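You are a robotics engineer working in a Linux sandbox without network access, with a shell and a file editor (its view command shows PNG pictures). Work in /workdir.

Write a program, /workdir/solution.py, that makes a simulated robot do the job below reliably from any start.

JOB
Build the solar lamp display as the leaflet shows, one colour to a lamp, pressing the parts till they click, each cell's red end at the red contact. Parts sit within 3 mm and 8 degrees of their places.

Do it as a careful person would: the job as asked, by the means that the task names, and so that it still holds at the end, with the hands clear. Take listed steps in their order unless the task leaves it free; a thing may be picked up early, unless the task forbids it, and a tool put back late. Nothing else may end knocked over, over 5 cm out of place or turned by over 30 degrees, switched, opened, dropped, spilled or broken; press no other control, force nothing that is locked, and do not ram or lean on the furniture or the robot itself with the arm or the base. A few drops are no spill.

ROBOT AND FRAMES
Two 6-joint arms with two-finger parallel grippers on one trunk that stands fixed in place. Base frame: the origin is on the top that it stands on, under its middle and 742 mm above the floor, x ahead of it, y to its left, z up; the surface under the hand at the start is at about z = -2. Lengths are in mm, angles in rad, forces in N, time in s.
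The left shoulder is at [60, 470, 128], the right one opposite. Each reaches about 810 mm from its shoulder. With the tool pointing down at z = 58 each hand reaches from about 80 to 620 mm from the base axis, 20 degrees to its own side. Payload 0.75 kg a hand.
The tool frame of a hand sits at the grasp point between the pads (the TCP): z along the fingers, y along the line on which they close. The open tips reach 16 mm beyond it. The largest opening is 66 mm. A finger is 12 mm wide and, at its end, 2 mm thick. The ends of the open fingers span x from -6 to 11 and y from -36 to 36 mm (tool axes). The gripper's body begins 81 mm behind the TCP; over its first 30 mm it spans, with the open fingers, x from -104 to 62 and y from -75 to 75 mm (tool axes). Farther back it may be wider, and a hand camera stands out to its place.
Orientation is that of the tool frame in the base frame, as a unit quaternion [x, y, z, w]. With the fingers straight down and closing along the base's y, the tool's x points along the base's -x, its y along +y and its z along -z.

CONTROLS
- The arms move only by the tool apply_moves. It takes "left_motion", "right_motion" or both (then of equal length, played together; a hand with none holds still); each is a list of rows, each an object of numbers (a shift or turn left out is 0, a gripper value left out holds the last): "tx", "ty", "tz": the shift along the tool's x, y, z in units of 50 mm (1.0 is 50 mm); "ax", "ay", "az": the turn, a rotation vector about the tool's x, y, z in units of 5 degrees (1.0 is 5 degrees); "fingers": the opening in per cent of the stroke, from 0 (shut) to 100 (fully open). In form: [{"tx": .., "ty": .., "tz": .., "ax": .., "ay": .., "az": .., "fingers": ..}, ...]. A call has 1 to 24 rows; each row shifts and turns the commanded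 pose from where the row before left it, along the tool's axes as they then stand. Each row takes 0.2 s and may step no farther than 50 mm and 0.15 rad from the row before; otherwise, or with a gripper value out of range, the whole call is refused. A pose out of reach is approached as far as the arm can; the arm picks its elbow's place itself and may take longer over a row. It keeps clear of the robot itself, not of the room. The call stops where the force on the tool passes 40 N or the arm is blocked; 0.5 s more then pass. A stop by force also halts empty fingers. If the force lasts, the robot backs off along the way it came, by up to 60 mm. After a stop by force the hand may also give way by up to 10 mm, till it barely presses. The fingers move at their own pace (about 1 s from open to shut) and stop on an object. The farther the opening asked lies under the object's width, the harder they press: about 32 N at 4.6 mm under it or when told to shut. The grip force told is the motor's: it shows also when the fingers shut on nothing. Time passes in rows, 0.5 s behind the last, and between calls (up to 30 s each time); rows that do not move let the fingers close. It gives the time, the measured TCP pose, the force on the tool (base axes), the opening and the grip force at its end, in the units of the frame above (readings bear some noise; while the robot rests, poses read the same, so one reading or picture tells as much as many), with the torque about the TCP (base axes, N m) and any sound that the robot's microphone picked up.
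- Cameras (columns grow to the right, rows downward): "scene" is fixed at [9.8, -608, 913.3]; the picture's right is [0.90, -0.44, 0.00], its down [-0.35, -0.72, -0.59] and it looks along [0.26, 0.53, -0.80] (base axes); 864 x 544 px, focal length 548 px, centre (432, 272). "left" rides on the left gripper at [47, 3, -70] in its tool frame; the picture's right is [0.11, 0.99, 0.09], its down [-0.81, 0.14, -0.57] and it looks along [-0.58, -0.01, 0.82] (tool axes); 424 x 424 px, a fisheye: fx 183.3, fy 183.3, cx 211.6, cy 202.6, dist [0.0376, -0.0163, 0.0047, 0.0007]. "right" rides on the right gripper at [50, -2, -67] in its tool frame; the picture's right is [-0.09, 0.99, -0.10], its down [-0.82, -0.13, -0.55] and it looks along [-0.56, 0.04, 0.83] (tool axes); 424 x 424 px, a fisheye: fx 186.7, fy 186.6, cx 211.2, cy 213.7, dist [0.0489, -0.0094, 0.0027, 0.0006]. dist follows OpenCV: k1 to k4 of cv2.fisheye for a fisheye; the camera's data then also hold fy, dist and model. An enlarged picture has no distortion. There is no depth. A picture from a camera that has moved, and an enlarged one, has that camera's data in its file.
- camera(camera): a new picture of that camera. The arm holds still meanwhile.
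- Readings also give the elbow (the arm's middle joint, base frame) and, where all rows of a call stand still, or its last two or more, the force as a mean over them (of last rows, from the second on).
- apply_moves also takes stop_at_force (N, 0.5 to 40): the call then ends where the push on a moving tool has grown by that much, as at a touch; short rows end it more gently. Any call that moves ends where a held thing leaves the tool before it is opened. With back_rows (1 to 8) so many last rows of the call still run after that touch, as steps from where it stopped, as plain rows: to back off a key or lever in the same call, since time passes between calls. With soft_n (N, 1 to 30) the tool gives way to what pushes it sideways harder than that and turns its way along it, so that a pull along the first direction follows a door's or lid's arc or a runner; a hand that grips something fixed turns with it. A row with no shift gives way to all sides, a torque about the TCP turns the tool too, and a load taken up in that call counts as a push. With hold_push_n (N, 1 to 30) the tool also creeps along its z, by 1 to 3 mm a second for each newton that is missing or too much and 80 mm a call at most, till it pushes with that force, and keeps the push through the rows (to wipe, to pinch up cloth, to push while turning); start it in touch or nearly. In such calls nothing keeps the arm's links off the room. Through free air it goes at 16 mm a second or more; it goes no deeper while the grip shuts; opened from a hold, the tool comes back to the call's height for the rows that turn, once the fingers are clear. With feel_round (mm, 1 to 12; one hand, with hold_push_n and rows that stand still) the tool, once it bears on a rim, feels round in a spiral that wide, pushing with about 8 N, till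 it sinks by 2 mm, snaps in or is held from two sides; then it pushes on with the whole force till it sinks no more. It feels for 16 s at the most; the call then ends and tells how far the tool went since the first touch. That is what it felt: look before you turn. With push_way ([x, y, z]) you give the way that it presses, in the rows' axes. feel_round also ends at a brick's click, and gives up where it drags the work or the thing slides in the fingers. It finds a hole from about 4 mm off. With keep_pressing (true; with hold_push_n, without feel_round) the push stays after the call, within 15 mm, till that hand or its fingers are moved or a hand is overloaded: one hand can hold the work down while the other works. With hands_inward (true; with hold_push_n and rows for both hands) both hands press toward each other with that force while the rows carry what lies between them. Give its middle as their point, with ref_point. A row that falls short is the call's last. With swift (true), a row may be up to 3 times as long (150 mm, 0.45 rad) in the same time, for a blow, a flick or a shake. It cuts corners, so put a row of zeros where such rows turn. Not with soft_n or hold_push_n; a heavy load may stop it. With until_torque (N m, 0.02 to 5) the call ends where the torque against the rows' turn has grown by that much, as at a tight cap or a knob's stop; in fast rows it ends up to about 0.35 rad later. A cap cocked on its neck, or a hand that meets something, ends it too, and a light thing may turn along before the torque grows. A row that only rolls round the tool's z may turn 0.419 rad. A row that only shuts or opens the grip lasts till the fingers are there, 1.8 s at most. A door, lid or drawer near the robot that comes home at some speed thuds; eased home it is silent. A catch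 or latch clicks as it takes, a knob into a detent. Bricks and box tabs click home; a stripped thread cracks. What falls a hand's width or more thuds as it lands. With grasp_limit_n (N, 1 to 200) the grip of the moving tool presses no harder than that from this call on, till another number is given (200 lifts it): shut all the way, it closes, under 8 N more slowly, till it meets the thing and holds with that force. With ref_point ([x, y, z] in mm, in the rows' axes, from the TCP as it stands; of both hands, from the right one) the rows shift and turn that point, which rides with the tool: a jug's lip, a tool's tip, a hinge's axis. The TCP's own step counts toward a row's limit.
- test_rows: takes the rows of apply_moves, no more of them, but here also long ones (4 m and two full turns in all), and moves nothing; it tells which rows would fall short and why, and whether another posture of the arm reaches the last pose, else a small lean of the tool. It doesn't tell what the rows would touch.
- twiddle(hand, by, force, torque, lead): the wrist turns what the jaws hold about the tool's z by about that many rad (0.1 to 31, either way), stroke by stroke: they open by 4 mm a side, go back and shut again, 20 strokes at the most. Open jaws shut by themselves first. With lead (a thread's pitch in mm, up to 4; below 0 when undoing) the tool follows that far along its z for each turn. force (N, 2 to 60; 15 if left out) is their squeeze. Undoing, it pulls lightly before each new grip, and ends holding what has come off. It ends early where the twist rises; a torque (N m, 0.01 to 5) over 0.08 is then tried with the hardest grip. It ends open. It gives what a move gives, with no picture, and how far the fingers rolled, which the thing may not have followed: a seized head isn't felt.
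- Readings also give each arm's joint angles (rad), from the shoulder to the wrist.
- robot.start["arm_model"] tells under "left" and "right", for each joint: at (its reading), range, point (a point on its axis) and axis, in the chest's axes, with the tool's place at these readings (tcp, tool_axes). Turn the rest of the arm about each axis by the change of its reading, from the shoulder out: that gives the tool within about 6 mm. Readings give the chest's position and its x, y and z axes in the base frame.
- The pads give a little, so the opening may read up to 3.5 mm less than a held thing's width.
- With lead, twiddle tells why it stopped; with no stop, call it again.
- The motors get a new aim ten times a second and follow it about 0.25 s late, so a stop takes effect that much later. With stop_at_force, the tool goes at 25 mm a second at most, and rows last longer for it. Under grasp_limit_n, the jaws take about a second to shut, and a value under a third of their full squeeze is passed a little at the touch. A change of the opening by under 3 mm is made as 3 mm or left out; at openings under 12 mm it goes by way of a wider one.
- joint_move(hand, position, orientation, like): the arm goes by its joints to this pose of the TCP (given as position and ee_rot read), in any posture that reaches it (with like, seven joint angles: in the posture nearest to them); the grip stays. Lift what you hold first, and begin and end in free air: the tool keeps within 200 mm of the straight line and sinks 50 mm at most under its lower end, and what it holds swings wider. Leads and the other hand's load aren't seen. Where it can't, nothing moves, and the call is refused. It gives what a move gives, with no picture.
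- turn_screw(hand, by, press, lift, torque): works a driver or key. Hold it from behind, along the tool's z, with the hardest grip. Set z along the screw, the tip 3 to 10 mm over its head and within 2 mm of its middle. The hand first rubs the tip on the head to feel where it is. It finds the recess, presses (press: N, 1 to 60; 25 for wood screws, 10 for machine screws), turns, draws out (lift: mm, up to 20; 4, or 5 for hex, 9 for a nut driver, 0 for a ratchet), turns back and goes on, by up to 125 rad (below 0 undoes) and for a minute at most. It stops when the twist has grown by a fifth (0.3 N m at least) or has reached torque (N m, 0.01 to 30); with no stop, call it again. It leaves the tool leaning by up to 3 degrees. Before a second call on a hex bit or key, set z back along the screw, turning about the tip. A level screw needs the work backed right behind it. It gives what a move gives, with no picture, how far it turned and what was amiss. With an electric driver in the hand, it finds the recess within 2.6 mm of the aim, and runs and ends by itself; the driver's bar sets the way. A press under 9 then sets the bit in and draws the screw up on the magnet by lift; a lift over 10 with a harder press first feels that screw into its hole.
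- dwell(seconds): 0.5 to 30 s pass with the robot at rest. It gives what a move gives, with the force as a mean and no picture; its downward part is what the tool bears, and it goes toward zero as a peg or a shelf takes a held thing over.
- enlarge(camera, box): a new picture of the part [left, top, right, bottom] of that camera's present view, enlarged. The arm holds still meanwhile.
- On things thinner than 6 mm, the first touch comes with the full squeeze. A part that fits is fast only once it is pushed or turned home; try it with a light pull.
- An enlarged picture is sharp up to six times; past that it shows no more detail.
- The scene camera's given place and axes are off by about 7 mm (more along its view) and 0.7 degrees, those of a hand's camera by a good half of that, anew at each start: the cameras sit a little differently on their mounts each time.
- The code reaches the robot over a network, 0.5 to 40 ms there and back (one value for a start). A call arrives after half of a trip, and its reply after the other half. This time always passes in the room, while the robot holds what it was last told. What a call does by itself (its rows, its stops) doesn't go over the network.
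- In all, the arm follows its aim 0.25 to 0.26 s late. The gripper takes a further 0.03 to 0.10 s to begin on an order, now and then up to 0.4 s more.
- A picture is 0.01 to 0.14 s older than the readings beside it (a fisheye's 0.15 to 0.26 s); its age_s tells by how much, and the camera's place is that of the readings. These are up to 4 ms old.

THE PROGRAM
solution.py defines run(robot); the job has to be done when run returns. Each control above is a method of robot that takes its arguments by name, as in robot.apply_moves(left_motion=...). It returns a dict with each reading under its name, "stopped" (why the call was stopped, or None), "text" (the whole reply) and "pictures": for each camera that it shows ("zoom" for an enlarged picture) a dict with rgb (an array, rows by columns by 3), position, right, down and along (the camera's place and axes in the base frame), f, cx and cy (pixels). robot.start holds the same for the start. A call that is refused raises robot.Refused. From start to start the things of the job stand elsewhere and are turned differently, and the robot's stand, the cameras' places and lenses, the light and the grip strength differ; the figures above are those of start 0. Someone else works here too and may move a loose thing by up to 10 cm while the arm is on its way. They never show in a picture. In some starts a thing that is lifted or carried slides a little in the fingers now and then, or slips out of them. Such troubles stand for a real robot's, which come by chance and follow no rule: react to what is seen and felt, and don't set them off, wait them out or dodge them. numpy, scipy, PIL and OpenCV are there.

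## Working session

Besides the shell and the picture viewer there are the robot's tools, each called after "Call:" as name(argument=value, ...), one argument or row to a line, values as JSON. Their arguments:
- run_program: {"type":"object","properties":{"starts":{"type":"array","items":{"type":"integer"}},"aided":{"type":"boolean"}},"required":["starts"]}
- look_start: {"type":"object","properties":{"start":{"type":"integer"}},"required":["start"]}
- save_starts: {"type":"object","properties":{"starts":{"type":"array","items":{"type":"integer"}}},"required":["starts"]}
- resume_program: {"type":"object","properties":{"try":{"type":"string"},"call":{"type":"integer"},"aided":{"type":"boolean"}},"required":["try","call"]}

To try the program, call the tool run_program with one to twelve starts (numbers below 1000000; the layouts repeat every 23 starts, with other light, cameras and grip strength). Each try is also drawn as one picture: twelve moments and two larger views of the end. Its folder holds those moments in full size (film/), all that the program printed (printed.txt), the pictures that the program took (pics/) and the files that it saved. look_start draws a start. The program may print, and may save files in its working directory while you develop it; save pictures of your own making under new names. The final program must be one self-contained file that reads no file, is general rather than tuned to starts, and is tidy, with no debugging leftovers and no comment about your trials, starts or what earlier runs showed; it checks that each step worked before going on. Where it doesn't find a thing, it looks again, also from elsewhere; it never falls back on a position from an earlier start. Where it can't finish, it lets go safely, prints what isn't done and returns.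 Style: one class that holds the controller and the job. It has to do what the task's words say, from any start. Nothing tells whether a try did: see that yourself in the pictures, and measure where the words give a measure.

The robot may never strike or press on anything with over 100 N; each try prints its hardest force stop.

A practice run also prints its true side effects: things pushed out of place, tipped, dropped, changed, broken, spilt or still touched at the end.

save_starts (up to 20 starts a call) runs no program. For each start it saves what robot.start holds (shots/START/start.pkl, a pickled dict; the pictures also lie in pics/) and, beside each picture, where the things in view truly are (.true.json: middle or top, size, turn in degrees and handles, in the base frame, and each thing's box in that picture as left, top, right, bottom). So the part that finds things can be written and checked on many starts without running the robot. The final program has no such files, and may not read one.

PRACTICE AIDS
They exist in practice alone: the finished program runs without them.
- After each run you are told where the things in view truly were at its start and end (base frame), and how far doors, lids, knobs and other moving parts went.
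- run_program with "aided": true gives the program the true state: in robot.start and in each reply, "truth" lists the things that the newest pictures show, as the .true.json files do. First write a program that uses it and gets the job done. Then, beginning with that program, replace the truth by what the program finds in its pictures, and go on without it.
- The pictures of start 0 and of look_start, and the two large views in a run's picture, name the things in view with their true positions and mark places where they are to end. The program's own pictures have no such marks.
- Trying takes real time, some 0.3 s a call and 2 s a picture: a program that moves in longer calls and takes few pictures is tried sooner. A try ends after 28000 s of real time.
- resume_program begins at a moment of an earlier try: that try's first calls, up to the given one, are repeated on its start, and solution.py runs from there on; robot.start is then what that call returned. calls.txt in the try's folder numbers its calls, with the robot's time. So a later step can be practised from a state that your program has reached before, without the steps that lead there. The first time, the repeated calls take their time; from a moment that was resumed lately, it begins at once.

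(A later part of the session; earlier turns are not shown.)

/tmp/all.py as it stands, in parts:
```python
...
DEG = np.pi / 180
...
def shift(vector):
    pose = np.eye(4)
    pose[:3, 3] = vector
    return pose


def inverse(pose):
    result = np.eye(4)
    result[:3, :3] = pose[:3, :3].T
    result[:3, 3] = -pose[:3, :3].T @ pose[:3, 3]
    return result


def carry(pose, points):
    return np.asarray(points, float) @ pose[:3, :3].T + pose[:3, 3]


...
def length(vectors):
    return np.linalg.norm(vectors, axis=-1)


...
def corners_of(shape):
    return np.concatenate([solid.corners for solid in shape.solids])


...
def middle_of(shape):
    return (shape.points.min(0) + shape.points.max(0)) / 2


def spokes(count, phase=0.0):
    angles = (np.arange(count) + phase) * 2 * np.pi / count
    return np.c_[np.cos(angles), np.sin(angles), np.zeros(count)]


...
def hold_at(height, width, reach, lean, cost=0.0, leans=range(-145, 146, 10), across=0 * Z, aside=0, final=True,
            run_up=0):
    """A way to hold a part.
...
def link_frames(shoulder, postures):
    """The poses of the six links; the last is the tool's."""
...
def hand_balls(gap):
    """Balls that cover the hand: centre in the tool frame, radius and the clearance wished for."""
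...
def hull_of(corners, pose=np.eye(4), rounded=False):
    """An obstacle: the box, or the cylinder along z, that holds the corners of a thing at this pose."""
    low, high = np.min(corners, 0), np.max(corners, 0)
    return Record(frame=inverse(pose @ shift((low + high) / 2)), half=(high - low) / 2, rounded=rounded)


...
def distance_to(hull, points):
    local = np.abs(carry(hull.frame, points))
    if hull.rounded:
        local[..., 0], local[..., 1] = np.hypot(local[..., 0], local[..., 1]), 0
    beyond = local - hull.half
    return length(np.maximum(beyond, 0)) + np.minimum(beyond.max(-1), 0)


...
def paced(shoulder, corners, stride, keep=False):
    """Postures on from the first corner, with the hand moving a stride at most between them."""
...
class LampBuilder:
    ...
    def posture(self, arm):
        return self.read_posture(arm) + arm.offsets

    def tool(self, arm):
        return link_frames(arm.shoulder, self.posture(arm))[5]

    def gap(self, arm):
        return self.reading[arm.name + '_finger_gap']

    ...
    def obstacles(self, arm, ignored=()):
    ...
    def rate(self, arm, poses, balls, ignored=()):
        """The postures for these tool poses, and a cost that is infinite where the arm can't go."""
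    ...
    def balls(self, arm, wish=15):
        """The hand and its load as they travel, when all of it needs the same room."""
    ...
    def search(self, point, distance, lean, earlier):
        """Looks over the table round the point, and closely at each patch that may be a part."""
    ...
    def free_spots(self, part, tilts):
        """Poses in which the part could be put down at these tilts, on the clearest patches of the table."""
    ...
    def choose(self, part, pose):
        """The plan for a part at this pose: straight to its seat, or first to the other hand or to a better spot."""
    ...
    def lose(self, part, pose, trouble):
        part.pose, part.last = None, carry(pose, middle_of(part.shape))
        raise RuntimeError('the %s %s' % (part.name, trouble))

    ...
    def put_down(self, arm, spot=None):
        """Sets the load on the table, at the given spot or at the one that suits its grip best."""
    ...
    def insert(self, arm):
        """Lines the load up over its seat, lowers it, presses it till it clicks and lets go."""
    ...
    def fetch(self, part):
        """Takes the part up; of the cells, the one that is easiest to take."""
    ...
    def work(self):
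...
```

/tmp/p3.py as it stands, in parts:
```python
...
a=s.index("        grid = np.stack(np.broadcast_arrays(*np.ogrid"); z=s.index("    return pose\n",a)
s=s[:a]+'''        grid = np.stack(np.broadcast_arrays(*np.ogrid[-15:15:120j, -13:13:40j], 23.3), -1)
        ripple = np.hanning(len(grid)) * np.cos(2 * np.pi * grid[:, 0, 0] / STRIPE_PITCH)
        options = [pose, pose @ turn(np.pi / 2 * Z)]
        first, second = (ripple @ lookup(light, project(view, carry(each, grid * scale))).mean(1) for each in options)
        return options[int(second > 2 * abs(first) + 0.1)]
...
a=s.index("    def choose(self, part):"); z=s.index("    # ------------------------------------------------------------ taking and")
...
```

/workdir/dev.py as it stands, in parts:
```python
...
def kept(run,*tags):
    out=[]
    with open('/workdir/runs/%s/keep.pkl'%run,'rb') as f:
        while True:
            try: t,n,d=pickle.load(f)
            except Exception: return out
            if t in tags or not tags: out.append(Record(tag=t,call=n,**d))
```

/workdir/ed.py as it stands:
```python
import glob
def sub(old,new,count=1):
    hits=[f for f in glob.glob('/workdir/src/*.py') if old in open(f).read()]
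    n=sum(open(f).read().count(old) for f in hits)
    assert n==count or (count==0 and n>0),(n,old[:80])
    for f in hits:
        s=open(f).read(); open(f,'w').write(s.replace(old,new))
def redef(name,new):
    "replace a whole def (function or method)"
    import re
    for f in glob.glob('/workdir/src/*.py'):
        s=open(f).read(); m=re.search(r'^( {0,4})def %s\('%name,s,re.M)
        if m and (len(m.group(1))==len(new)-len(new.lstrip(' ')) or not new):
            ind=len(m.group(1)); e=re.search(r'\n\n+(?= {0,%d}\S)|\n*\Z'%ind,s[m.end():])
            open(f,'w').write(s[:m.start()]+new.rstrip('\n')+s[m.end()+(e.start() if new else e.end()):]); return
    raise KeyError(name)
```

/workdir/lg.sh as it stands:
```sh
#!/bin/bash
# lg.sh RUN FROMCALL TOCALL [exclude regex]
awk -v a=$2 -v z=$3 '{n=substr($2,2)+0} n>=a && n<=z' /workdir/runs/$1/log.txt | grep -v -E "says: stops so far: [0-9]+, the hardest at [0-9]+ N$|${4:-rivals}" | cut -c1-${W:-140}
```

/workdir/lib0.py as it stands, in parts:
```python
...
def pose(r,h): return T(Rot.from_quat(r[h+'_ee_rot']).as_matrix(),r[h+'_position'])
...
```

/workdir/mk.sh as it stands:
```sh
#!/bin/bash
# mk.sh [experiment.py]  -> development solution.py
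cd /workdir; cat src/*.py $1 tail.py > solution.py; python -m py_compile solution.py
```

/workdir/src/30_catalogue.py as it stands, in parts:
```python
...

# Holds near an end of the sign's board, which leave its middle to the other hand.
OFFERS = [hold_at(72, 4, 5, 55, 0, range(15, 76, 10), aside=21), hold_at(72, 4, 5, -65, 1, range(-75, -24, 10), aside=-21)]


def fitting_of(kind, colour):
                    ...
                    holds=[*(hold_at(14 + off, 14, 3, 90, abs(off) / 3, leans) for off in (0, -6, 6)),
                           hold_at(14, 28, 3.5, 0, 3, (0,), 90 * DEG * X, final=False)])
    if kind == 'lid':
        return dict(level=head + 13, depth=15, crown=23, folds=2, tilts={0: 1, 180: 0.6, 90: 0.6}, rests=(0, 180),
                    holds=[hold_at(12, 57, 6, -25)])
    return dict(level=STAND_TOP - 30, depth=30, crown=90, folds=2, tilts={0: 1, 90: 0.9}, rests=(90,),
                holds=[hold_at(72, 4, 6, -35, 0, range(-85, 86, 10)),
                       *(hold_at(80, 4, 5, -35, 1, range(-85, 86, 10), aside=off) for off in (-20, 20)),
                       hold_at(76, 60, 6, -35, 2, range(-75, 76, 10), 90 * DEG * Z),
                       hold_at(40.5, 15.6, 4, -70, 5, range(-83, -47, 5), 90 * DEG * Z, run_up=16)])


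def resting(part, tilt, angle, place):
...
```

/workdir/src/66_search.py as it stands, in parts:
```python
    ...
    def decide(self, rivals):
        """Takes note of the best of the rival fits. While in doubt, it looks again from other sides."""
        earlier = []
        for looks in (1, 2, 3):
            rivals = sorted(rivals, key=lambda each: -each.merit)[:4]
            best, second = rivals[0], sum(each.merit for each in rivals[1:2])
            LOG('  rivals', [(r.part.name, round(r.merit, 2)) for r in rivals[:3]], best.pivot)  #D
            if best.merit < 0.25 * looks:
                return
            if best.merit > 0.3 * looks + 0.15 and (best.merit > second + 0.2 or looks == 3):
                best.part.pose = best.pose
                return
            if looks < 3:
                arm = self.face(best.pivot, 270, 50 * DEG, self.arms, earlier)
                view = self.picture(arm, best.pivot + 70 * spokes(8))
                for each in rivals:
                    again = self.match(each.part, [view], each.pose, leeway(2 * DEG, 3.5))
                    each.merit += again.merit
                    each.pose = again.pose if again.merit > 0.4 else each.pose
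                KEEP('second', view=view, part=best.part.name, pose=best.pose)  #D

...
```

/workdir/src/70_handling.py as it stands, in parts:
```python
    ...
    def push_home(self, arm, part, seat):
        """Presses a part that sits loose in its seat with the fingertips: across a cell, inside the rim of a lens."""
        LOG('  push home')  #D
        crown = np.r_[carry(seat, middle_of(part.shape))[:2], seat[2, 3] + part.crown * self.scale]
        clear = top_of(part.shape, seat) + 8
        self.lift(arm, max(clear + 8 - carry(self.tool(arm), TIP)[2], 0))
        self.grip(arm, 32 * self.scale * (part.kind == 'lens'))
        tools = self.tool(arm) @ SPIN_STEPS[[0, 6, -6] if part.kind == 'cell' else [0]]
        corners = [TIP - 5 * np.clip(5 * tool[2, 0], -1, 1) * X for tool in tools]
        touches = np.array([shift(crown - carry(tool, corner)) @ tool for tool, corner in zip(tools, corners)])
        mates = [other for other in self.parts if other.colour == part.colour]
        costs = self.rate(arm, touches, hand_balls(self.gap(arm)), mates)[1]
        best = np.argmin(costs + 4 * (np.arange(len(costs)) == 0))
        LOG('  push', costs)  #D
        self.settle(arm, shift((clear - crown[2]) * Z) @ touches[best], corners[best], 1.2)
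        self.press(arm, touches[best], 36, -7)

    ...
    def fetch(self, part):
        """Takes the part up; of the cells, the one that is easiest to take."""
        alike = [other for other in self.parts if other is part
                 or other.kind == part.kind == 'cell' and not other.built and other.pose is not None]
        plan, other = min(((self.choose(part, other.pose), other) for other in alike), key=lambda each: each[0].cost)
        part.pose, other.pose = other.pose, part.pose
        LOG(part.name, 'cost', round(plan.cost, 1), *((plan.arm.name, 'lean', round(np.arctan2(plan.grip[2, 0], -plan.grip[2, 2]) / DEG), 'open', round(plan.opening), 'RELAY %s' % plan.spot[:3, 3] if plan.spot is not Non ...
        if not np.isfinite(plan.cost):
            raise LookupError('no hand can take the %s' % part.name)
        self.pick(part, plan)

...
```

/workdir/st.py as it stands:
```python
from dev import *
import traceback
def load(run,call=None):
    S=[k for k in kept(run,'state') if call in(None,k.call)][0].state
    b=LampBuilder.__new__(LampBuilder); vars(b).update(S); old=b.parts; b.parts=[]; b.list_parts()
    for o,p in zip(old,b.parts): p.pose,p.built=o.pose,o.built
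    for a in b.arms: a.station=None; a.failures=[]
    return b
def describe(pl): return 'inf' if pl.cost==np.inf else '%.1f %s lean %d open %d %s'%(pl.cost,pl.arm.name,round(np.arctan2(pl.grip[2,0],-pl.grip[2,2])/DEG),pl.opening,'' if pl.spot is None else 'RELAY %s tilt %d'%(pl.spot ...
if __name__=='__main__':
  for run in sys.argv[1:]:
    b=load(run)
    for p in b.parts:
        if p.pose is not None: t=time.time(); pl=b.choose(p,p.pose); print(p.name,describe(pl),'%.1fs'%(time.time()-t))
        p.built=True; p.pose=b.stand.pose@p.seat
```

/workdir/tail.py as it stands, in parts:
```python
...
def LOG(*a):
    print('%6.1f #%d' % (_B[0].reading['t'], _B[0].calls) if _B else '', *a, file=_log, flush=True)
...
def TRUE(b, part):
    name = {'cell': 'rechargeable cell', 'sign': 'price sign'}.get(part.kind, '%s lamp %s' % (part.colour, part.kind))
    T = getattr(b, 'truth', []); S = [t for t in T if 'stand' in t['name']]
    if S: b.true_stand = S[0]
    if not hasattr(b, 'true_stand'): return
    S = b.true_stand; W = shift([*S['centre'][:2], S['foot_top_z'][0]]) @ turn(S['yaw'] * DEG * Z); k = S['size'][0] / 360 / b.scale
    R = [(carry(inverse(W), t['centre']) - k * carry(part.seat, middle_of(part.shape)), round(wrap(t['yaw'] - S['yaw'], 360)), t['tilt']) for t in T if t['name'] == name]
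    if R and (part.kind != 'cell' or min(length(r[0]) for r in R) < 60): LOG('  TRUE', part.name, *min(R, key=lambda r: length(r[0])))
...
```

```bash
cd /workdir && export OPENBLAS_NUM_THREADS=1; grep -h rivals runs/02[2345]*/log.txt | python -c "
import sys,re
prev=None;n=0
for l in sys.stdin:
    m=re.search(r\"\[\('([a-z ]+)', ([0-9.]+)\)\",l); v=float(m.group(2)); xy=[round(float(x)/15) for x in l.strip().rsplit('[',1)[1][:-1].split()[:2]]
    n=n+1 if prev and xy==prev[0] and v>prev[1] else 1; prev=(xy,v)
    if n==3 and v<1.1: print(l.strip()[:150])
"; W=170 ./lg.sh 024_start5 0 2000 | grep -B14 -A14 pop | cut -c1-150; cat res.py
```

```text
154.2 #89   rivals [('orange cell', 1.08)] [253.4 312.4  10.2]
260.7 #157   rivals [('orange head', 0.82), ('orange lid', 0.62), ('orange tube', 0.38)] [ 224.1 -505.2   13.6]
276.5 #169   rivals [('orange head', 0.94), ('orange lid', 0.75), ('orange tube', 0.42)] [ 224.3 -503.5   12.7]
303.5 #182   rivals [('orange head', 0.93), ('orange lid', 0.74), ('orange tube', 0.41)] [ 224.6 -504.2   13.9]
467.6 #262   rivals [('orange head', 0.55), ('orange lid', 0.37), ('orange tube', 0.28)] [ 223.9 -504.8   13.3]
174.1 #102   rivals [('price sign', 1.02)] [367.6 230.3  44.7]
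173.4 #101   rivals [('price sign', 1.01)] [304.4 312.1  50.9]
364.0 #215   rivals [('price sign', 0.67)] [313.2 177.2  44.8]
361.4 #212   rivals [('price sign', 0.65)] [313.  176.6  43.9]
187.4 #114   rivals [('price sign', 0.95)] [417.6 340.3  46.2]
337.3 #199   rivals [('price sign', 0.83)] [418.8 341.8  47.1]
1458.7 #1023   rivals [('price sign', 1.06)] [417.5 290.    0.8]
 964.5 #709 TROUBLE the black cell is not in the fingers
 967.8 #712   after 0.68 0.67 [-0.5  2.7  3.5] [ 0.5 -2.6 -3.2]
 967.8 #712 black cell cost 3.4 left lean 50 open 30 
 977.6 #717   see 0.72 0.69 [462.   52.3 218.9] [-1.7 -0.7  1.3] [-0.   0.4 -0.3]
 983.2 #722   see 0.74 0.64 [462.4  52.2 218.6] [ 0.5 -0.  -0.3] [ 0.  -0.2  0.1]
 984.7 #723   down [ 0.4  0.1 -0.1]
 985.7 #724   gap 19.3 13.7 32.7 [0.3 0.3 0.1]
 989.2 #726 TROUBLE the black cell is not in the fingers
 992.5 #729   after 0.6 0.59 [-0.1  2.   3.5] [ 0.9 -2.9 -2.8]
 992.5 #729 black cell cost 4.2 left lean -70 open 30 
1000.0 #733   see 0.69 0.62 [463.6  52.7 218.9] [-0.6  0.4  1.4] [-0.2  0.2 -0.2]
1004.0 #737   see 0.66 0.64 [463.4  53.1 219.1] [-0.2  0.3  0.2] [ 0.   0.1 -0.3]
1005.6 #738   down [-0.4 -1.1  1.1]
1006.7 #739   gap 12.0 13.7 33.5 [0.5 1.1 4.2]
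1008.9 #740    says: heard: pop
1012.1 #743   held 0.62 [ 0.4  0.  -0.1] [-0.1 -0.5  0.2]
1012.1 #745   seat 0.47 0.57 500 [-0.8  2.5  3. ] [-0.4 -0.3  0.5] [-0.3  0.3  1.1]
1016.6 #749   held 0.71 [ 0.  -0.1  0.1] [0.  0.2 0. ]
1016.6 #751   seat 0.45 0.53 370 [-0.8  1.8  2. ] [-0.5  0.1  0.4] [-0.1  0.6  1.6]
1016.6 #751   hover [-0.5 -0.3  9.3]
1018.9 #752   press 0 False [10.6, -12.6, 6.1] [-0.6 -0.2  1.1]
1020.1 #753   press 0 False [6.2, -7.2, 11.0] [ 1.3 -0.6  4.3]
1021.2 #754   press 6 False [3.6, -3.9, 15.0] [0.1 0.1 4. ]
1022.2 #755   press 12 True [5.0, -6.1, 18.7] [-0.3 -0.   0.1]
1026.8 #760   after 0.69 0.57 [0.1 0.1 1.1] [ 0.  -0.3  0.2]
1026.8 #760   TRUE black cell [0.5 0.3 1.1] 0 57
1026.8 #760 STATE black cell
1026.8 #760 orange lid cost 0.0 right lean -25 open 66 
1043.5 #767   see 0.88 0.86 [ 425.5 -501.6    4. ] [-1.  -3.3 -1.3] [-0.3 -0.1  0. ]
# res.py run call : appends the saved controller state at that call to the development solution.py
from dev import *
import base64,zlib
S=[k for k in kept(sys.argv[1],'state') if k.call==int(sys.argv[2])][0].state
for t in S['parts']+[S['stand'],S['rack'],S['leaflet']]:
    if t: t.shape=None
for a in S['arms']: a.camera.rgb=None
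open('solution.py','a').write('\nRESUME=%r\n'%base64.b64encode(zlib.compress(pickle.dumps(S))))
```

```bash
cd /workdir && export OPENBLAS_NUM_THREADS=1; python - <<'E'
from ed import *
sub("""            if best.merit > 0.3 * looks + 0.15 and (best.merit > second + 0.2 or looks == 3):
""","""            strong = best.merit > 0.3 * looks + 0.15
            if strong and best.merit > second + 0.2 or looks == 3 and (strong or best.part.pose is None):
""")
sub("""        costs = self.rate(arm, touches, hand_balls(self.gap(arm)), mates)[1]
        best = np.argmin(costs + 4 * (np.arange(len(costs)) == 0))
""","""        postures, costs = self.rate(arm, touches, hand_balls(self.gap(arm)), mates)
        costs[length(postures - self.posture(arm)) > 2.2] = np.inf
        best = np.argmin(costs + 4 * (np.arange(len(costs)) == 0))
""")
sub("""# Holds near an end of the sign's board, which leave its middle to the other hand.
OFFERS = [hold_at(72, 4, 5, 55, 0, range(15, 76, 10), aside=21), hold_at(72, 4, 5, -65, 1, range(-75, -24, 10), aside=-21)]
""","""# Holds that leave the middle of the sign's board to the other hand.
OFFERS = [hold_at(72, 4, 5, 55, 0, range(15, 76, 10), aside=21),
          hold_at(72, 4, 5, -65, 1, range(-75, -24, 10), aside=-21),
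          *(hold_at(height, 15.6, 1.7, 90, 4, (-90, 90), 90 * DEG * Z) for height in (40, 20))]
""")
sub("""                       hold_at(76, 60, 6, -35, 2, range(-75, 76, 10), 90 * DEG * Z),
""","""                       hold_at(76, 60, 6, -35, 2, range(-75, 76, 10), 90 * DEG * Z),
                       hold_at(71, 60, 1.7, -90, 5, (-90, 90), 90 * DEG * Z),
                       hold_at(40, 15.6, 1.7, 90, 0, (-90, 90), 90 * DEG * Z, final=False),
""")
sub("""            raise LookupError('no hand can take the %s' % part.name)
""","""            self.lose(part, part.pose, 'cannot be taken as it seems to lie')
""")
E
cat > /tmp/m7.py <<'E'
import sys; sys.path.insert(0,'/workdir')
from st import *
for run in sys.argv[1:]:
    S=kept(run,'state'); b=load(run,[k.call for k in S if k.note=='black lid'][0]); p=b.parts[-1]
    b.reading={'left_finger_gap':66,'right_finger_gap':66}
    p.pose=None; spots=b.free_spots(p,(90,)); out=[]
    for s in spots[::7]:
        pl=b.choose(p,s); out.append(describe(pl).split('RELAY')[0]+('' if pl.cost==np.inf else 'PASS' if pl.taker else 'RELAY' if pl.spot is not None else ''))
    print(run,round(b.scale,3),' | '.join(out))
E
time (python /tmp/m7.py 025_start8 025_start9 & python /tmp/m7.py 025_start10 025_start11; wait)
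```

```text
025_start8 1.052 9.2 right lean 90 open 32 PASS | 9.2 right lean 90 open 32 PASS | 9.9 right lean 90 open 32 PASS | 9.2 right lean 90 open 32 PASS | 9.2 right lean 90 open 32 PASS | 9.2 right lean 90 open 32 PASS | 9.2 right lean 90 open 32 PASS | 12.0 right lean -90 open 32 PASS | 9.2 right lean 90 open 32 PASS
025_start9 0.961 7.3 left lean 90 open 30 PASS | 7.3 left lean 90 open 30 PASS | 7.5 right lean -90 open 66  | 9.0 right lean -90 open 66  | 7.5 right lean -90 open 66  | 7.5 right lean -90 open 66  | 7.5 right lean -90 open 66  | inf | inf
025_start10 0.922 7.7 right lean -90 open 66  | 7.7 right lean -90 open 66  | 7.3 left lean 90 open 30 PASS | 7.7 left lean 90 open 30 PASS | 7.7 right lean -90 open 66  | 7.7 right lean -90 open 66  | 7.7 right lean -90 open 66  | inf | inf
025_start11 0.979 7.2 left lean 90 open 31 PASS | 7.2 left lean 90 open 31 PASS | 59.9 right lean 90 open 31 RELAY | 59.8 right lean 90 open 31 RELAY | inf | inf | 59.8 right lean 90 open 31 RELAY | 59.9 right lean 90 open 31 RELAY | 59.8 right lean 90 open 31 RELAY
real	1m3.539s
user	1m41.472s
sys	0m1.784s
```

```bash
cd /workdir && cat > x7.py <<'E'


def exp(b):
    p = b.parts[-1]; b.fetch(p); arm = [a for a in b.arms if a.load][0]
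    b.put_down(arm); LOG('put', p.pose[:3, 3], p.pose[:3, 2]); TRUE(b, p)
    b.work()
E
grep "STATE black lid" runs/025_start9/log.txt runs/025_start8/log.txt runs/025_start10/log.txt; N=$(grep "STATE black lid" runs/025_start9/log.txt | sed -E 's/.*#([0-9]+).*/\1/'); ./mk.sh x7.py && python res.py 025_start9 $N
```

```text
runs/025_start9/log.txt:1139.6 #845 STATE black lid
runs/025_start8/log.txt:1427.0 #1006 STATE black lid
runs/025_start10/log.txt:1267.8 #908 STATE black lid
```

Call:
resume_program(
  try="025_start9",
  call=845,
  aided=true,
)

```text
start 9: the program crashed; ended at 1181 s after 16 calls; force stops 0; side effects: sl black lid is still touched; picture: runs/026_start9/film.png
truly, at the start (base frame, mm): lamp display stand middle [321.0, -6.0, 28.0], turned -96.0 degrees; price sign middle [428.0, 227.0, 51.0], turned -2.0 degrees; black lamp spike middle [370.0, 472.0, 9.0], turned 100.0 degrees; black lamp tube middle [465.0, 302.0, 56.0], turned 91.0 degrees; black lamp lens middle [103.0, -319.0, 28.0], turned 37.0 degrees; black lamp head middle [477.0, -341.0, 14.0], turned 155.0 degrees; rechargeable cell middle [322.0, 469.0, 7.0], turned 164.0 degrees; black lamp lid middle [257.0, -556.0, 11.0], turned -133.0 degrees; white lamp spike middle [195.0, 149.0, 9.0], turned 177.0 degrees; white lamp tube middle [105.0, 184.0, 11.0], turned 62.0 degrees; white lamp lens middle [474.0, -99.0, 28.0], turned -165.0 degrees; white lamp head middle [152.0, -183.0, 14.0], turned -120.0 degrees; rechargeable cell middle [274.0, 323.0, 7.0], turned 101.0 degrees; white lamp lid middle [407.0, -486.0, 11.0], turned -92.0 degrees; orange lamp spike middle [207.0, 368.0, 9.0], turned 121.0 degrees; orange lamp tube middle [407.0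, 450.0, 11.0], turned 4.0 degrees
truly, at the end (base frame, mm): lamp display stand middle [308.0, -31.0, 28.0], turned -92.0 degrees; price sign middle [134.0, -215.0, 2.0], turned -173.0 degrees; black lamp spike middle [313.0, 89.0, 46.0], turned 73.0 degrees; black lamp tube middle [313.0, 89.0, 110.0], turned 72.0 degrees; black lamp lens middle [313.0, 89.0, 173.0], turned 135.0 degrees; black lamp head middle [312.0, 89.0, 208.0], turned -88.0 degrees; rechargeable cell middle [309.0, 2.0, 202.0], turned -92.0 degrees; black lamp lid middle [312.0, 88.0, 218.0], turned 92.0 degrees; white lamp spike middle [309.0, 2.0, 46.0], turned -167.0 degrees; white lamp tube middle [309.0, 2.0, 102.0], turned 178.0 degrees; white lamp lens middle [309.0, 2.0, 156.0], turned -107.0 degrees; white lamp head middle [309.0, 2.0, 191.0], turned -92.0 degrees; rechargeable cell middle [306.0, -84.0, 183.0], turned -92.0 degrees; white lamp lid middle [309.0, 2.0, 201.0], turned 88.0 degrees; orange lamp spike middle [306.0, -84.0, 46.0], turned 179.0 degrees; orange lamp tube middle [306.0, -84.0, 93.0], turned -166.0 degrees
Traceback (most recent call last):
  File "solution.py", line 1922, in run
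    try: exp(b) if 'exp' in globals() else b.work()
         ~~~^^^
  File "solution.py", line 1865, in exp
    b.put_down(arm); LOG('put', p.pose[:3, 3], p.pose[:3, 2]); TRUE(b, p)
    ~~~~~~~~~~^^^^^
  File "solution.py", line 1607, in put_down
    spot = spot @ self.bring(arm, spot, 30)
                  ~~~~~~~~~~^^^^^^^^^^^^^^^
  File "solution.py", line 1570, in bring
    self.travel(arm, postures[np.argmin(np.minimum(rates, (9, 9, 3)) + (0, 1, 2))])
    ~~~~~~~~~~~^^^^^^^^^^^^^^^^^^^^^^^^^^^^^^^^^^^^^^^^^^^^^^^^^^^^^^^^^^^^^^^^^^^^
  File "solution.py", line 1063, in travel
    raise RuntimeError('the %s arm was stopped on its way' % arm.name)
RuntimeError: the left arm was stopped on its way
```

```bash
cd /workdir && cut -c1-260 runs/026_start9/log.txt | head -20; grep "MOVED lamp\|MOVED.*stand" runs/025_start9/log.txt | head
```

```text
1139.6 #845 price sign cost 5.1 left lean 65 open 20 RELAY [422.1 224.5   3.8]
1162.6 #852   see 0.66 0.53 [424.3 228.7  47.3] [1.4 2.4 0.3] [ 1.1 -0.5 -1.3]
1166.5 #856   see 0.68 0.55 [424.6 228.5  47. ] [ 0.3 -0.3 -0.3] [-0.2  0.1  0. ]
1168.4 #857   down [-0.4  0.6 -0.2]
1169.3 #858   gap 2.7 3.8 32.8 [ 0.   0.9 -0.7]
1178.7 #860    MOVED lamp display stand [321.0, -6.0, 28.0] [318.0, -11.0, 28.0] 0
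1178.7 #860    MOVED black spike [334.0, 114.0, 46.0] [328.0, 109.0, 46.0] 0
1178.7 #860    MOVED black tube [334.0, 114.0, 110.0] [328.0, 108.0, 110.0] 1
1178.7 #860    MOVED black lens [334.0, 114.0, 173.0] [328.0, 107.0, 173.0] 1
1178.7 #860    MOVED black head [334.0, 114.0, 208.0] [328.0, 107.0, 208.0] 1
1178.7 #860    MOVED black lid [334.0, 114.0, 218.0] [328.0, 107.0, 218.0] 1
1178.7 #860    MOVED white spike [325.0, 27.0, 46.0] [321.0, 22.0, 46.0] 0
1178.7 #860    MOVED white tube [325.0, 27.0, 102.0] [321.0, 22.0, 102.0] 0
1178.7 #860    MOVED white lens [325.0, 27.0, 156.0] [321.0, 22.0, 156.0] 0
1178.7 #860    MOVED white head [325.0, 27.0, 191.0] [321.0, 22.0, 191.0] 0
1178.7 #860    MOVED white lid [325.0, 27.0, 201.0] [321.0, 22.0, 201.0] 0
1178.7 #860    MOVED orange spike [316.0, -59.0, 46.0] [314.0, -64.0, 46.0] 0
1178.7 #860    MOVED orange tube [316.0, -59.0, 93.0] [314.0, -64.0, 93.0] 0
1181.4 #861    says: heard: thud, thud | stopped in row 8 (left hand): the held thing left the tool; the commanded pose is now the measured one
1181.4 #861    MOVED lamp display stand [318.0, -11.0, 28.0] [308.0, -31.0, 28.0] 0
```

View /workdir/runs/026_start9/film.png

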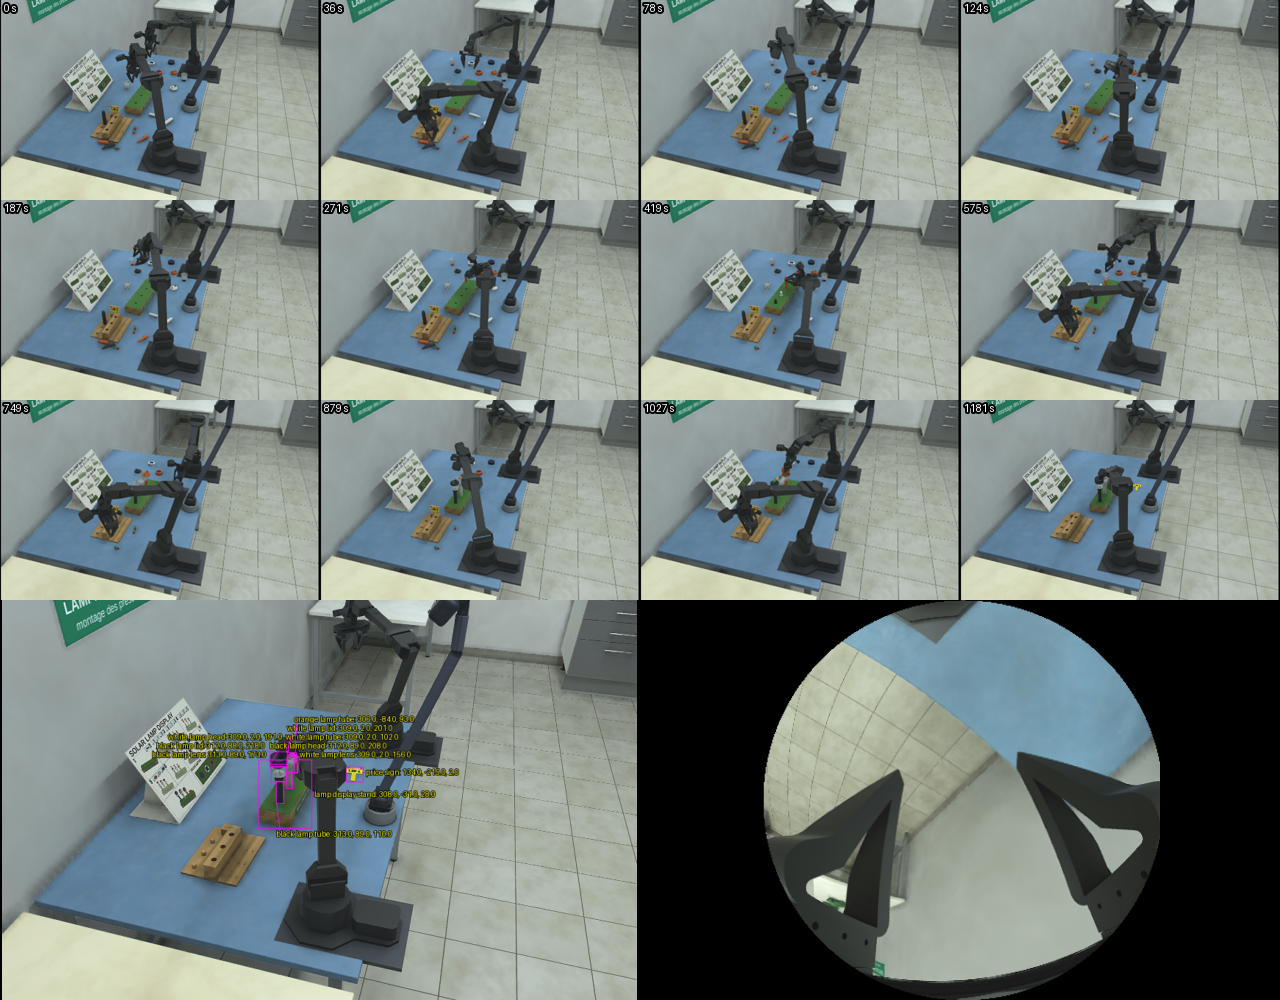

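```bash
cd /workdir && export OPENBLAS_NUM_THREADS=1; cat > /tmp/m8.py <<'E'
import sys; sys.path.insert(0,'/workdir')
from st import *
b=load('025_start9',845); arm=b.arms[0]; b.reading={'left_finger_gap':3,'right_finger_gap':66}
lid=[p for p in b.parts if p.name=='black lid'][0]; H=hull_of(corners_of(lid.shape),lid.pose,True); print(lid.pose[:3,3])
for k in kept('026_start9','drive')[-2:]:
    q=k.q+arm.offsets; F=link_frames(arm.shoulder,q); print(k.call,q,k.aim,k.n,k.r['left_force'])
    print('elbow',F[2][:3,3],'wrist',F[3][:3,3],'tcp',F[5][:3,3],'lid in forearm frame',carry(inverse(F[3]),lid.pose[:3,3]+12*Z),'in tool',carry(inverse(F[5]),lid.pose[:3,3]+12*Z))
    B=hand_balls(3); d=distance_to(H,carry(F[5],B[:,:3]))-B[:,3]; print(d.min(),B[d.argmin()])
    print(distance_to(H,np.linspace(F[2][:3,3],F[3][:3,3],11)))
E
python /tmp/m8.py; ls runs/026_start9/film; tail -5 runs/026_start9/calls.txt
```

```text
[330.95 113.89 200.93]
857 [-0.97  0.17  2.4   1.89  0.84  0.57] [-0.94  0.16  2.39  1.81  0.85  0.55] 6 [0.3, -2.2, 2.9]
elbow [121.73 379.6  413.59] wrist [213.68 244.94 161.77] tcp [392.88 231.87  74.51] lid in forearm frame [ 76.42 158.17  51.83] in tool [  96.05  126.32 -108.31]
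68.0449951832278 [  0.  56. -93.  27.  18.]
[364.43 337.65 311.47 286.04 261.58 238.38 216.86 197.56 180.85 165.24 153.55]
859 [-0.97  0.01  2.36  1.71  0.78  0.84] [-0.94 -0.02  2.34  1.63  0.79  0.82] 8 [-1.9, 0.7, -6.7]
elbow [ 95.88 417.66 427.2 ] wrist [213.6  245.93 211.21] tcp [391.83 231.82 122.13] lid in forearm frame [ 39.28 123.18 120.39] in tool [ 53.5  124.57 -86.48]
30.899181705801716 [  0.  56. -93.  27.  18.]
[410.87 382.2  353.75 325.58 297.77 270.42 243.7  217.83 193.16 170.21 149.27]
00_0s.png
01_36s.png
02_78s.png
03_124s.png
04_187s.png
05_271s.png
06_419s.png
07_575s.png
08_749s.png
09_879s.png
10_1027s.png
11_1181s.png
857 1168.4 s apply_moves
858 1169.3 s apply_moves
859 1171.4 s apply_moves
860 1178.7 s apply_moves
861 1181.4 s apply_moves
```

```bash
cd /workdir && export OPENBLAS_NUM_THREADS=1; cat > /tmp/m8.py <<'E'
import sys; sys.path.insert(0,'/workdir')
from st import *
b=load('025_start9',845); arm=b.arms[0]; p=b.parts[-1]; b.reading={'left_finger_gap':66,'right_finger_gap':66}
pl=b.choose(p,p.pose); k=kept('026_start9','drive')[-1]; b.reading.update(k.r); arm.load,arm.plan,arm.grip,p.pose=p,pl,pl.grip,None; b.arms[1].parked=True
lid=[p for p in b.parts if p.name=='black lid'][0]; H=hull_of(corners_of(lid.shape),lid.pose,True)
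def glide(arm,P,**k):
    room=b.room(arm,P,b.balls(arm),b.obstacles(arm))
    for q,r in zip(P,room):
        F=link_frames(arm.shoulder,q); B=hand_balls(3); d=distance_to(H,carry(F[5],B[:,:3]))-B[:,3]; e=distance_to(H,np.linspace(F[2][:3,3],F[3][:3,3],21))
        print(q,'room %.1f'%r,'tcp',F[5][:3,3].round(),'hand %.0f'%d.min(),B[d.argmin(),:3],'fore %.0f at %.2f'%(e.min(),e.argmin()/20))
    raise SystemExit
b.glide=glide; b.put_down(arm)
E
python /tmp/m8.py
```

```text
[-0.97  0.01  2.36  1.71  0.78  0.84] room 1.4 tcp [392. 232. 122.] hand 31 [  0.  56. -93.] fore 149 at 1.00
[-0.97 -0.01  2.35  1.71  0.77  0.84] room 1.2 tcp [394. 228. 133.] hand 23 [  0.  56. -93.] fore 148 at 1.00
[-0.97 -0.05  2.33  1.71  0.77  0.84] room 0.9 tcp [397. 222. 157.] hand 13 [  0.  56. -93.] fore 148 at 1.00
[-0.97 -0.1   2.29  1.69  0.76  0.83] room 0.7 tcp [399. 216. 184.] hand 10 [  0.  56. -93.] fore 151 at 1.00
[-0.97 -0.12  2.27  1.65  0.75  0.8 ] room 1.0 tcp [399. 213. 198.] hand 16 [  0.  56. -93.] fore 153 at 1.00
[-0.98 -0.12  2.25  1.58  0.75  0.76] room 1.2 tcp [397. 212. 197.] hand 19 [  0.  56. -93.] fore 153 at 1.00
[-0.98 -0.11  2.24  1.5   0.75  0.71] room 1.3 tcp [395. 212. 191.] hand 19 [  0.  56. -93.] fore 150 at 1.00
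[-0.99 -0.1   2.22  1.42  0.75  0.66] room 1.3 tcp [391. 211. 184.] hand 20 [  0.  56. -93.] fore 148 at 1.00
[-1.   -0.1   2.2   1.34  0.75  0.61] room 1.3 tcp [387. 209. 177.] hand 20 [  0.  56. -93.] fore 145 at 1.00
[-1.   -0.09  2.19  1.26  0.75  0.56] room 1.3 tcp [383. 207. 171.] hand 20 [  0.  56. -93.] fore 143 at 1.00
[-1.01 -0.08  2.17  1.18  0.76  0.51] room 1.3 tcp [378. 204. 164.] hand 20 [  0.  56. -93.] fore 141 at 1.00
[-1.01 -0.07  2.16  1.1   0.76  0.46] room 1.3 tcp [372. 200. 158.] hand 20 [  0.  56. -93.] fore 139 at 1.00
[-1.02 -0.07  2.14  1.02  0.76  0.42] room 1.3 tcp [366. 196. 152.] hand 19 [  0.  56. -93.] fore 137 at 1.00
[-1.02 -0.06  2.13  0.94  0.76  0.37] room 1.2 tcp [359. 192. 146.] hand 18 [-29.   29.5 -60. ] fore 136 at 1.00
[-1.03 -0.05  2.11  0.86  0.76  0.32] room 1.0 tcp [352. 186. 141.] hand 15 [-29.   29.5 -60. ] fore 134 at 1.00
[-1.04 -0.04  2.1   0.78  0.76  0.27] room 0.9 tcp [344. 181. 136.] hand 13 [-29.   29.5 -60. ] fore 133 at 1.00
[-1.04 -0.03  2.08  0.7   0.76  0.22] room 0.7 tcp [336. 174. 131.] hand 11 [-29.   29.5 -60. ] fore 131 at 1.00
[-1.05 -0.03  2.07  0.62  0.76  0.17] room 0.6 tcp [327. 167. 127.] hand 9 [-29.   29.5 -60. ] fore 130 at 1.00
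[-1.05 -0.02  2.05  0.54  0.77  0.12] room 0.5 tcp [318. 160. 124.] hand 9 [-29.   29.5 -60. ] fore 129 at 1.00
[-1.06 -0.01  2.04  0.46  0.77  0.07] room 0.4 tcp [309. 152. 121.] hand 9 [-29.   29.5 -60. ] fore 128 at 1.00
[-1.06 -0.    2.02  0.37  0.77  0.02] room 0.4 tcp [300. 143. 119.] hand 11 [-29.   29.5 -60. ] fore 127 at 1.00
[-1.07  0.    2.01  0.29  0.77 -0.02] room 0.4 tcp [290. 134. 118.] hand 12 [  0.  56. -93.] fore 127 at 1.00
[-1.07  0.01  1.99  0.21  0.77 -0.07] room 0.3 tcp [280. 125. 117.] hand 12 [  0.  56. -93.] fore 126 at 1.00
[-1.08  0.02  1.98  0.13  0.77 -0.12] room 0.3 tcp [270. 116. 117.] hand 13 [  0.  56. -93.] fore 126 at 1.00
[-1.09  0.03  1.96  0.05  0.77 -0.17] room 0.5 tcp [260. 106. 118.] hand 15 [  0.  56. -93.] fore 126 at 1.00
[-1.09  0.04  1.95 -0.03  0.78 -0.22] room 1.2 tcp [250.  96. 120.] hand 18 [  0.  56. -93.] fore 125 at 1.00
[-1.1   0.04  1.93 -0.11  0.78 -0.27] room 1.4 tcp [240.  86. 123.] hand 21 [  0.  56. -93.] fore 126 at 1.00
[-1.1   0.05  1.92 -0.19  0.78 -0.32] room 1.5 tcp [230.  75. 126.] hand 23 [ -66.    0. -123.] fore 126 at 1.00
[-1.11  0.06  1.9  -0.27  0.78 -0.37] room 1.5 tcp [221.  65. 130.] hand 22 [ -92.    0. -123.] fore 126 at 1.00
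[-1.11  0.07  1.89 -0.35  0.78 -0.42] room 1.3 tcp [211.  54. 135.] hand 20 [ -92.    0. -123.] fore 126 at 1.00
[-1.12  0.08  1.87 -0.43  0.78 -0.46] room 1.2 tcp [202.  43. 141.] hand 17 [ -92.    0. -123.] fore 127 at 1.00
[-1.13  0.08  1.86 -0.51  0.78 -0.51] room 1.0 tcp [193.  33. 148.] hand 15 [ -92.    0. -123.] fore 128 at 1.00
[-1.13  0.09  1.84 -0.59  0.78 -0.56] room 0.9 tcp [184.  22. 155.] hand 14 [ -92.    0. -123.] fore 128 at 1.00
[-1.14  0.1   1.83 -0.67  0.79 -0.61] room 0.9 tcp [176.  12. 163.] hand 14 [ -92.    0. -123.] fore 129 at 1.00
[-1.14  0.11  1.81 -0.75  0.79 -0.66] room 1.0 tcp [168.   2. 172.] hand 14 [ -92.    0. -123.] fore 130 at 1.00
[-1.15  0.11  1.8  -0.83  0.79 -0.71] room 1.1 tcp [160.  -8. 182.] hand 17 [ -92.    0. -123.] fore 131 at 1.00
[-1.15  0.12  1.78 -0.91  0.79 -0.76] room 1.1 tcp [154. -18. 192.] hand 21 [ -92.    0. -123.] fore 133 at 1.00
[-1.16  0.13  1.77 -0.99  0.79 -0.81] room 1.2 tcp [147. -27. 203.] hand 27 [ -92.    0. -123.] fore 134 at 1.00
[-1.17  0.14  1.75 -1.07  0.79 -0.86] room 1.4 tcp [142. -36. 214.] hand 35 [ -92.    0. -123.] fore 135 at 1.00
[-1.17  0.15  1.74 -1.15  0.79 -0.9 ] room 1.7 tcp [136. -45. 226.] hand 43 [ -92.    0. -123.] fore 137 at 1.00
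[-1.18  0.15  1.72 -1.23  0.79 -0.95] room 2.1 tcp [132. -53. 238.] hand 53 [ -92.    0. -123.] fore 139 at 1.00
[-1.18  0.16  1.71 -1.31  0.8  -1.  ] room 2.6 tcp [128. -61. 251.] hand 63 [ -92.    0. -123.] fore 140 at 1.00
[-1.19  0.17  1.69 -1.39  0.8  -1.05] room 3.2 tcp [125. -68. 264.] hand 75 [ -92.    0. -123.] fore 142 at 1.00
[-1.19  0.18  1.68 -1.46  0.8  -1.1 ] room 3.8 tcp [123. -75. 273.] hand 85 [ -92.    0. -123.] fore 142 at 1.00
[-1.2   0.22  1.66 -1.51  0.8  -1.13] room 4.0 tcp [124. -84. 267.] hand 93 [ -92.    0. -123.] fore 135 at 1.00
[-1.2   0.27  1.65 -1.53  0.8  -1.14] room 3.5 tcp [127. -93. 244.] hand 85 [   0.    0. -200.] fore 121 at 1.00
[-1.2   0.34  1.64 -1.53  0.79 -1.14] room 2.8 tcp [ 130. -101.  208.] hand 70 [   0.    0. -200.] fore 106 at 1.00
[-1.2   0.42  1.63 -1.53  0.79 -1.14] room 2.3 tcp [ 133. -107.  171.] hand 61 [   0.    0. -200.] fore 97 at 1.00
[-1.2   0.49  1.62 -1.53  0.79 -1.14] room 2.1 tcp [ 135. -111.  134.] hand 61 [   0.    0. -200.] fore 95 at 0.90
[-1.2   0.54  1.62 -1.53  0.79 -1.14] room 2.0 tcp [ 136. -112.  108.] hand 62 [   0.    0. -200.] fore 95 at 0.90
[-1.2   0.56  1.61 -1.53  0.79 -1.14] room 1.9 tcp [ 136. -112.   96.] hand 64 [   0.    0. -200.] fore 95 at 0.90
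```

```bash
cd /workdir && python -c "
import cv2
a=cv2.imread('runs/026_start9/film/11_1181s.png'); print(a.shape)
h,w=a.shape[:2]; c=a[int(h*.28):int(h*.62),int(w*.36):int(w*.62)]
c=(255*(c/255)**.7).astype('uint8')
cv2.imwrite('v/z.png',cv2.resize(c,None,fx=5,fy=5,interpolation=cv2.INTER_CUBIC))"; ls runs/026_start9/pics | tail -5
```

```text
(400, 640, 3)
903_zoom.png
910_zoom.json
910_zoom.png
914_zoom.json
914_zoom.png
```

View /workdir/v/z.png

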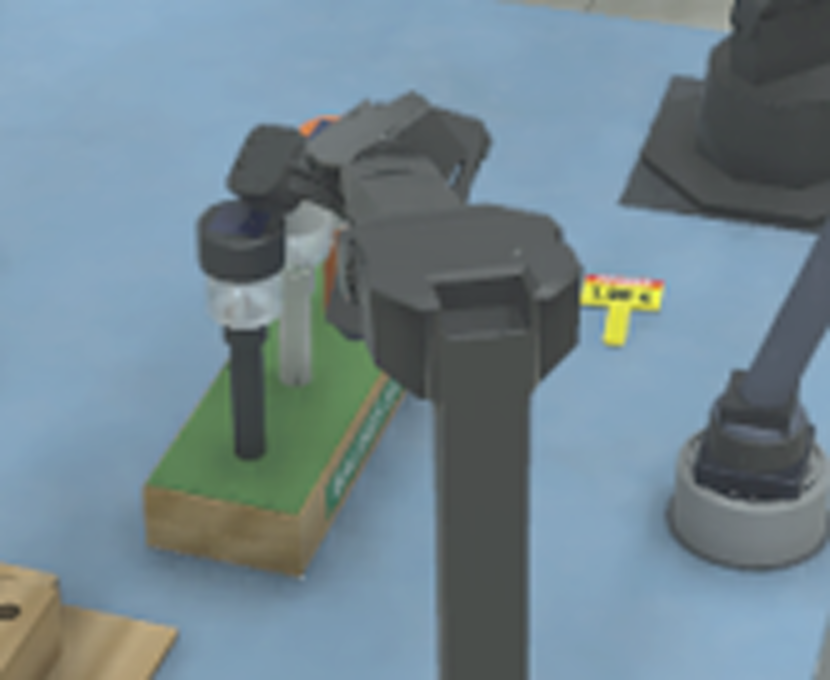

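```bash
cd /workdir && cat > x7.py <<'E'


def exp(b):
    p = b.parts[-1]; b.fetch(p); arm = [a for a in b.arms if a.load][0]; glide = b.glide
    lid = [p for p in b.parts if p.name == 'black lid'][0]
    def stepwise(arm, P, **k):
        for i in range(0, 40, 2):
            glide(arm, P[i:i + 3]); q = b.posture(arm); T = b.tool(arm)
            c = [t for t in b.truth if t['name'] == 'black lamp lid'][0]['centre']
            H = hull_of(corners_of(lid.shape), shift(c - middle_of(lid.shape)), True); B = hand_balls(3); d = distance_to(H, carry(T, B[:, :3])) - B[:, 3]
            rim = carry(inverse(T), c + (28 * spokes(60) + 11 * Z) * b.scale)
            LOG('STEP', i + 2, (q - P[i + 2]) * 1000, c, 'hand %.0f' % d.min(), B[d.argmin(), :3], rim[length(rim - B[d.argmin(), :3]).argmin()].round(), b.gap(arm))
        raise SystemExit
    b.glide = stepwise
    with contextlib.suppress(SystemExit): b.put_down(arm)
E
./mk.sh x7.py && python res.py 025_start9 845
```

```text
(no output)
```

Call:
resume_program(
  try="025_start9",
  call=845,
  aided=true,
)

```text
start 9: the program crashed; ended at 1171 s after 14 calls; force stops 0; side effects: sl sign is still touched; picture: runs/027_start9/film.png
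truly, at the start (base frame, mm): lamp display stand middle [321.0, -6.0, 28.0], turned -96.0 degrees; price sign middle [428.0, 227.0, 51.0], turned -2.0 degrees; black lamp spike middle [370.0, 472.0, 9.0], turned 100.0 degrees; black lamp tube middle [465.0, 302.0, 56.0], turned 91.0 degrees; black lamp lens middle [103.0, -319.0, 28.0], turned 37.0 degrees; black lamp head middle [477.0, -341.0, 14.0], turned 155.0 degrees; rechargeable cell middle [322.0, 469.0, 7.0], turned 164.0 degrees; black lamp lid middle [257.0, -556.0, 11.0], turned -133.0 degrees; white lamp spike middle [195.0, 149.0, 9.0], turned 177.0 degrees; white lamp tube middle [105.0, 184.0, 11.0], turned 62.0 degrees; white lamp lens middle [474.0, -99.0, 28.0], turned -165.0 degrees; white lamp head middle [152.0, -183.0, 14.0], turned -120.0 degrees; rechargeable cell middle [274.0, 323.0, 7.0], turned 101.0 degrees; white lamp lid middle [407.0, -486.0, 11.0], turned -92.0 degrees; orange lamp spike middle [207.0, 368.0, 9.0], turned 121.0 degrees; orange lamp tube middle [407.0, 450.0, 11.0], turned 4.0 degrees
truly, at the end (base frame, mm): lamp display stand middle [321.0, -6.0, 28.0], turned -96.0 degrees; price sign middle [427.0, 228.0, 99.0], turned -3.0 degrees; black lamp lens middle [334.0, 114.0, 173.0], turned 127.0 degrees; black lamp head middle [334.0, 114.0, 208.0], turned -96.0 degrees; black lamp lid middle [334.0, 114.0, 218.0], turned 85.0 degrees; white lamp tube middle [325.0, 27.0, 102.0], turned 175.0 degrees; white lamp lens middle [325.0, 27.0, 156.0], turned -111.0 degrees; white lamp head middle [325.0, 27.0, 191.0], turned -95.0 degrees; white lamp lid middle [325.0, 27.0, 201.0], turned 84.0 degrees; orange lamp tube middle [316.0, -59.0, 93.0], turned -170.0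 degrees; orange lamp lens middle [316.0, -59.0, 138.0], turned -63.0 degrees; orange lamp head middle [316.0, -59.0, 174.0], turned -96.0 degrees; orange lamp lid middle [316.0, -59.0, 183.0], turned -96.0 degrees; lamp parts rack middle [411.0, 318.0, 29.0], turned -93.0 degrees; leaflet middle [700.0, 27.0, 123.0], turned -89.0 degrees
Traceback (most recent call last):
  File "solution.py", line 1931, in run
    try: exp(b) if 'exp' in globals() else b.work()
         ~~~^^^
  File "solution.py", line 1875, in exp
    with contextlib.suppress(SystemExit): b.put_down(arm)
                                          ~~~~~~~~~~^^^^^
  File "solution.py", line 1607, in put_down
    spot = spot @ self.bring(arm, spot, 30)
                  ~~~~~~~~~~^^^^^^^^^^^^^^^
  File "solution.py", line 1570, in bring
    self.travel(arm, postures[np.argmin(np.minimum(rates, (9, 9, 3)) + (0, 1, 2))])
    ~~~~~~~~~~~^^^^^^^^^^^^^^^^^^^^^^^^^^^^^^^^^^^^^^^^^^^^^^^^^^^^^^^^^^^^^^^^^^^^
  File "solution.py", line 1062, in travel
    if not self.glide(arm, self.route(arm, goal)):
                           ~~~~~~~~~~^^^^^^^^^^^
  File "solution.py", line 1042, in route
    raise RuntimeError('no free way for the %s arm' % arm.name)
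RuntimeError: no free way for the left arm
```

```bash
cd /workdir && grep "STEP\|says\|STOP" runs/027_start9/log.txt | cut -c1-200
```

```text
(no output)
```

```bash
cd /workdir && python - <<'E'
s=open('x7.py').read()
s=s.replace("""    b.glide = stepwise
    with contextlib.suppress(SystemExit): b.put_down(arm)
""","""    P = paced(arm.shoulder, np.array([b.posture(arm), (-0.97, -0.13, 2.28, 1.68, 0.75, 0.82), (-1.19, 0.18, 1.67, -1.52, 0.8, -1.13)]), 38)
    with contextlib.suppress(SystemExit): stepwise(arm, np.vstack([b.posture(arm), P]))
""")
open('x7.py','w').write(s)
E
./mk.sh x7.py && python res.py 025_start9 845
```

```text
(no output)
```

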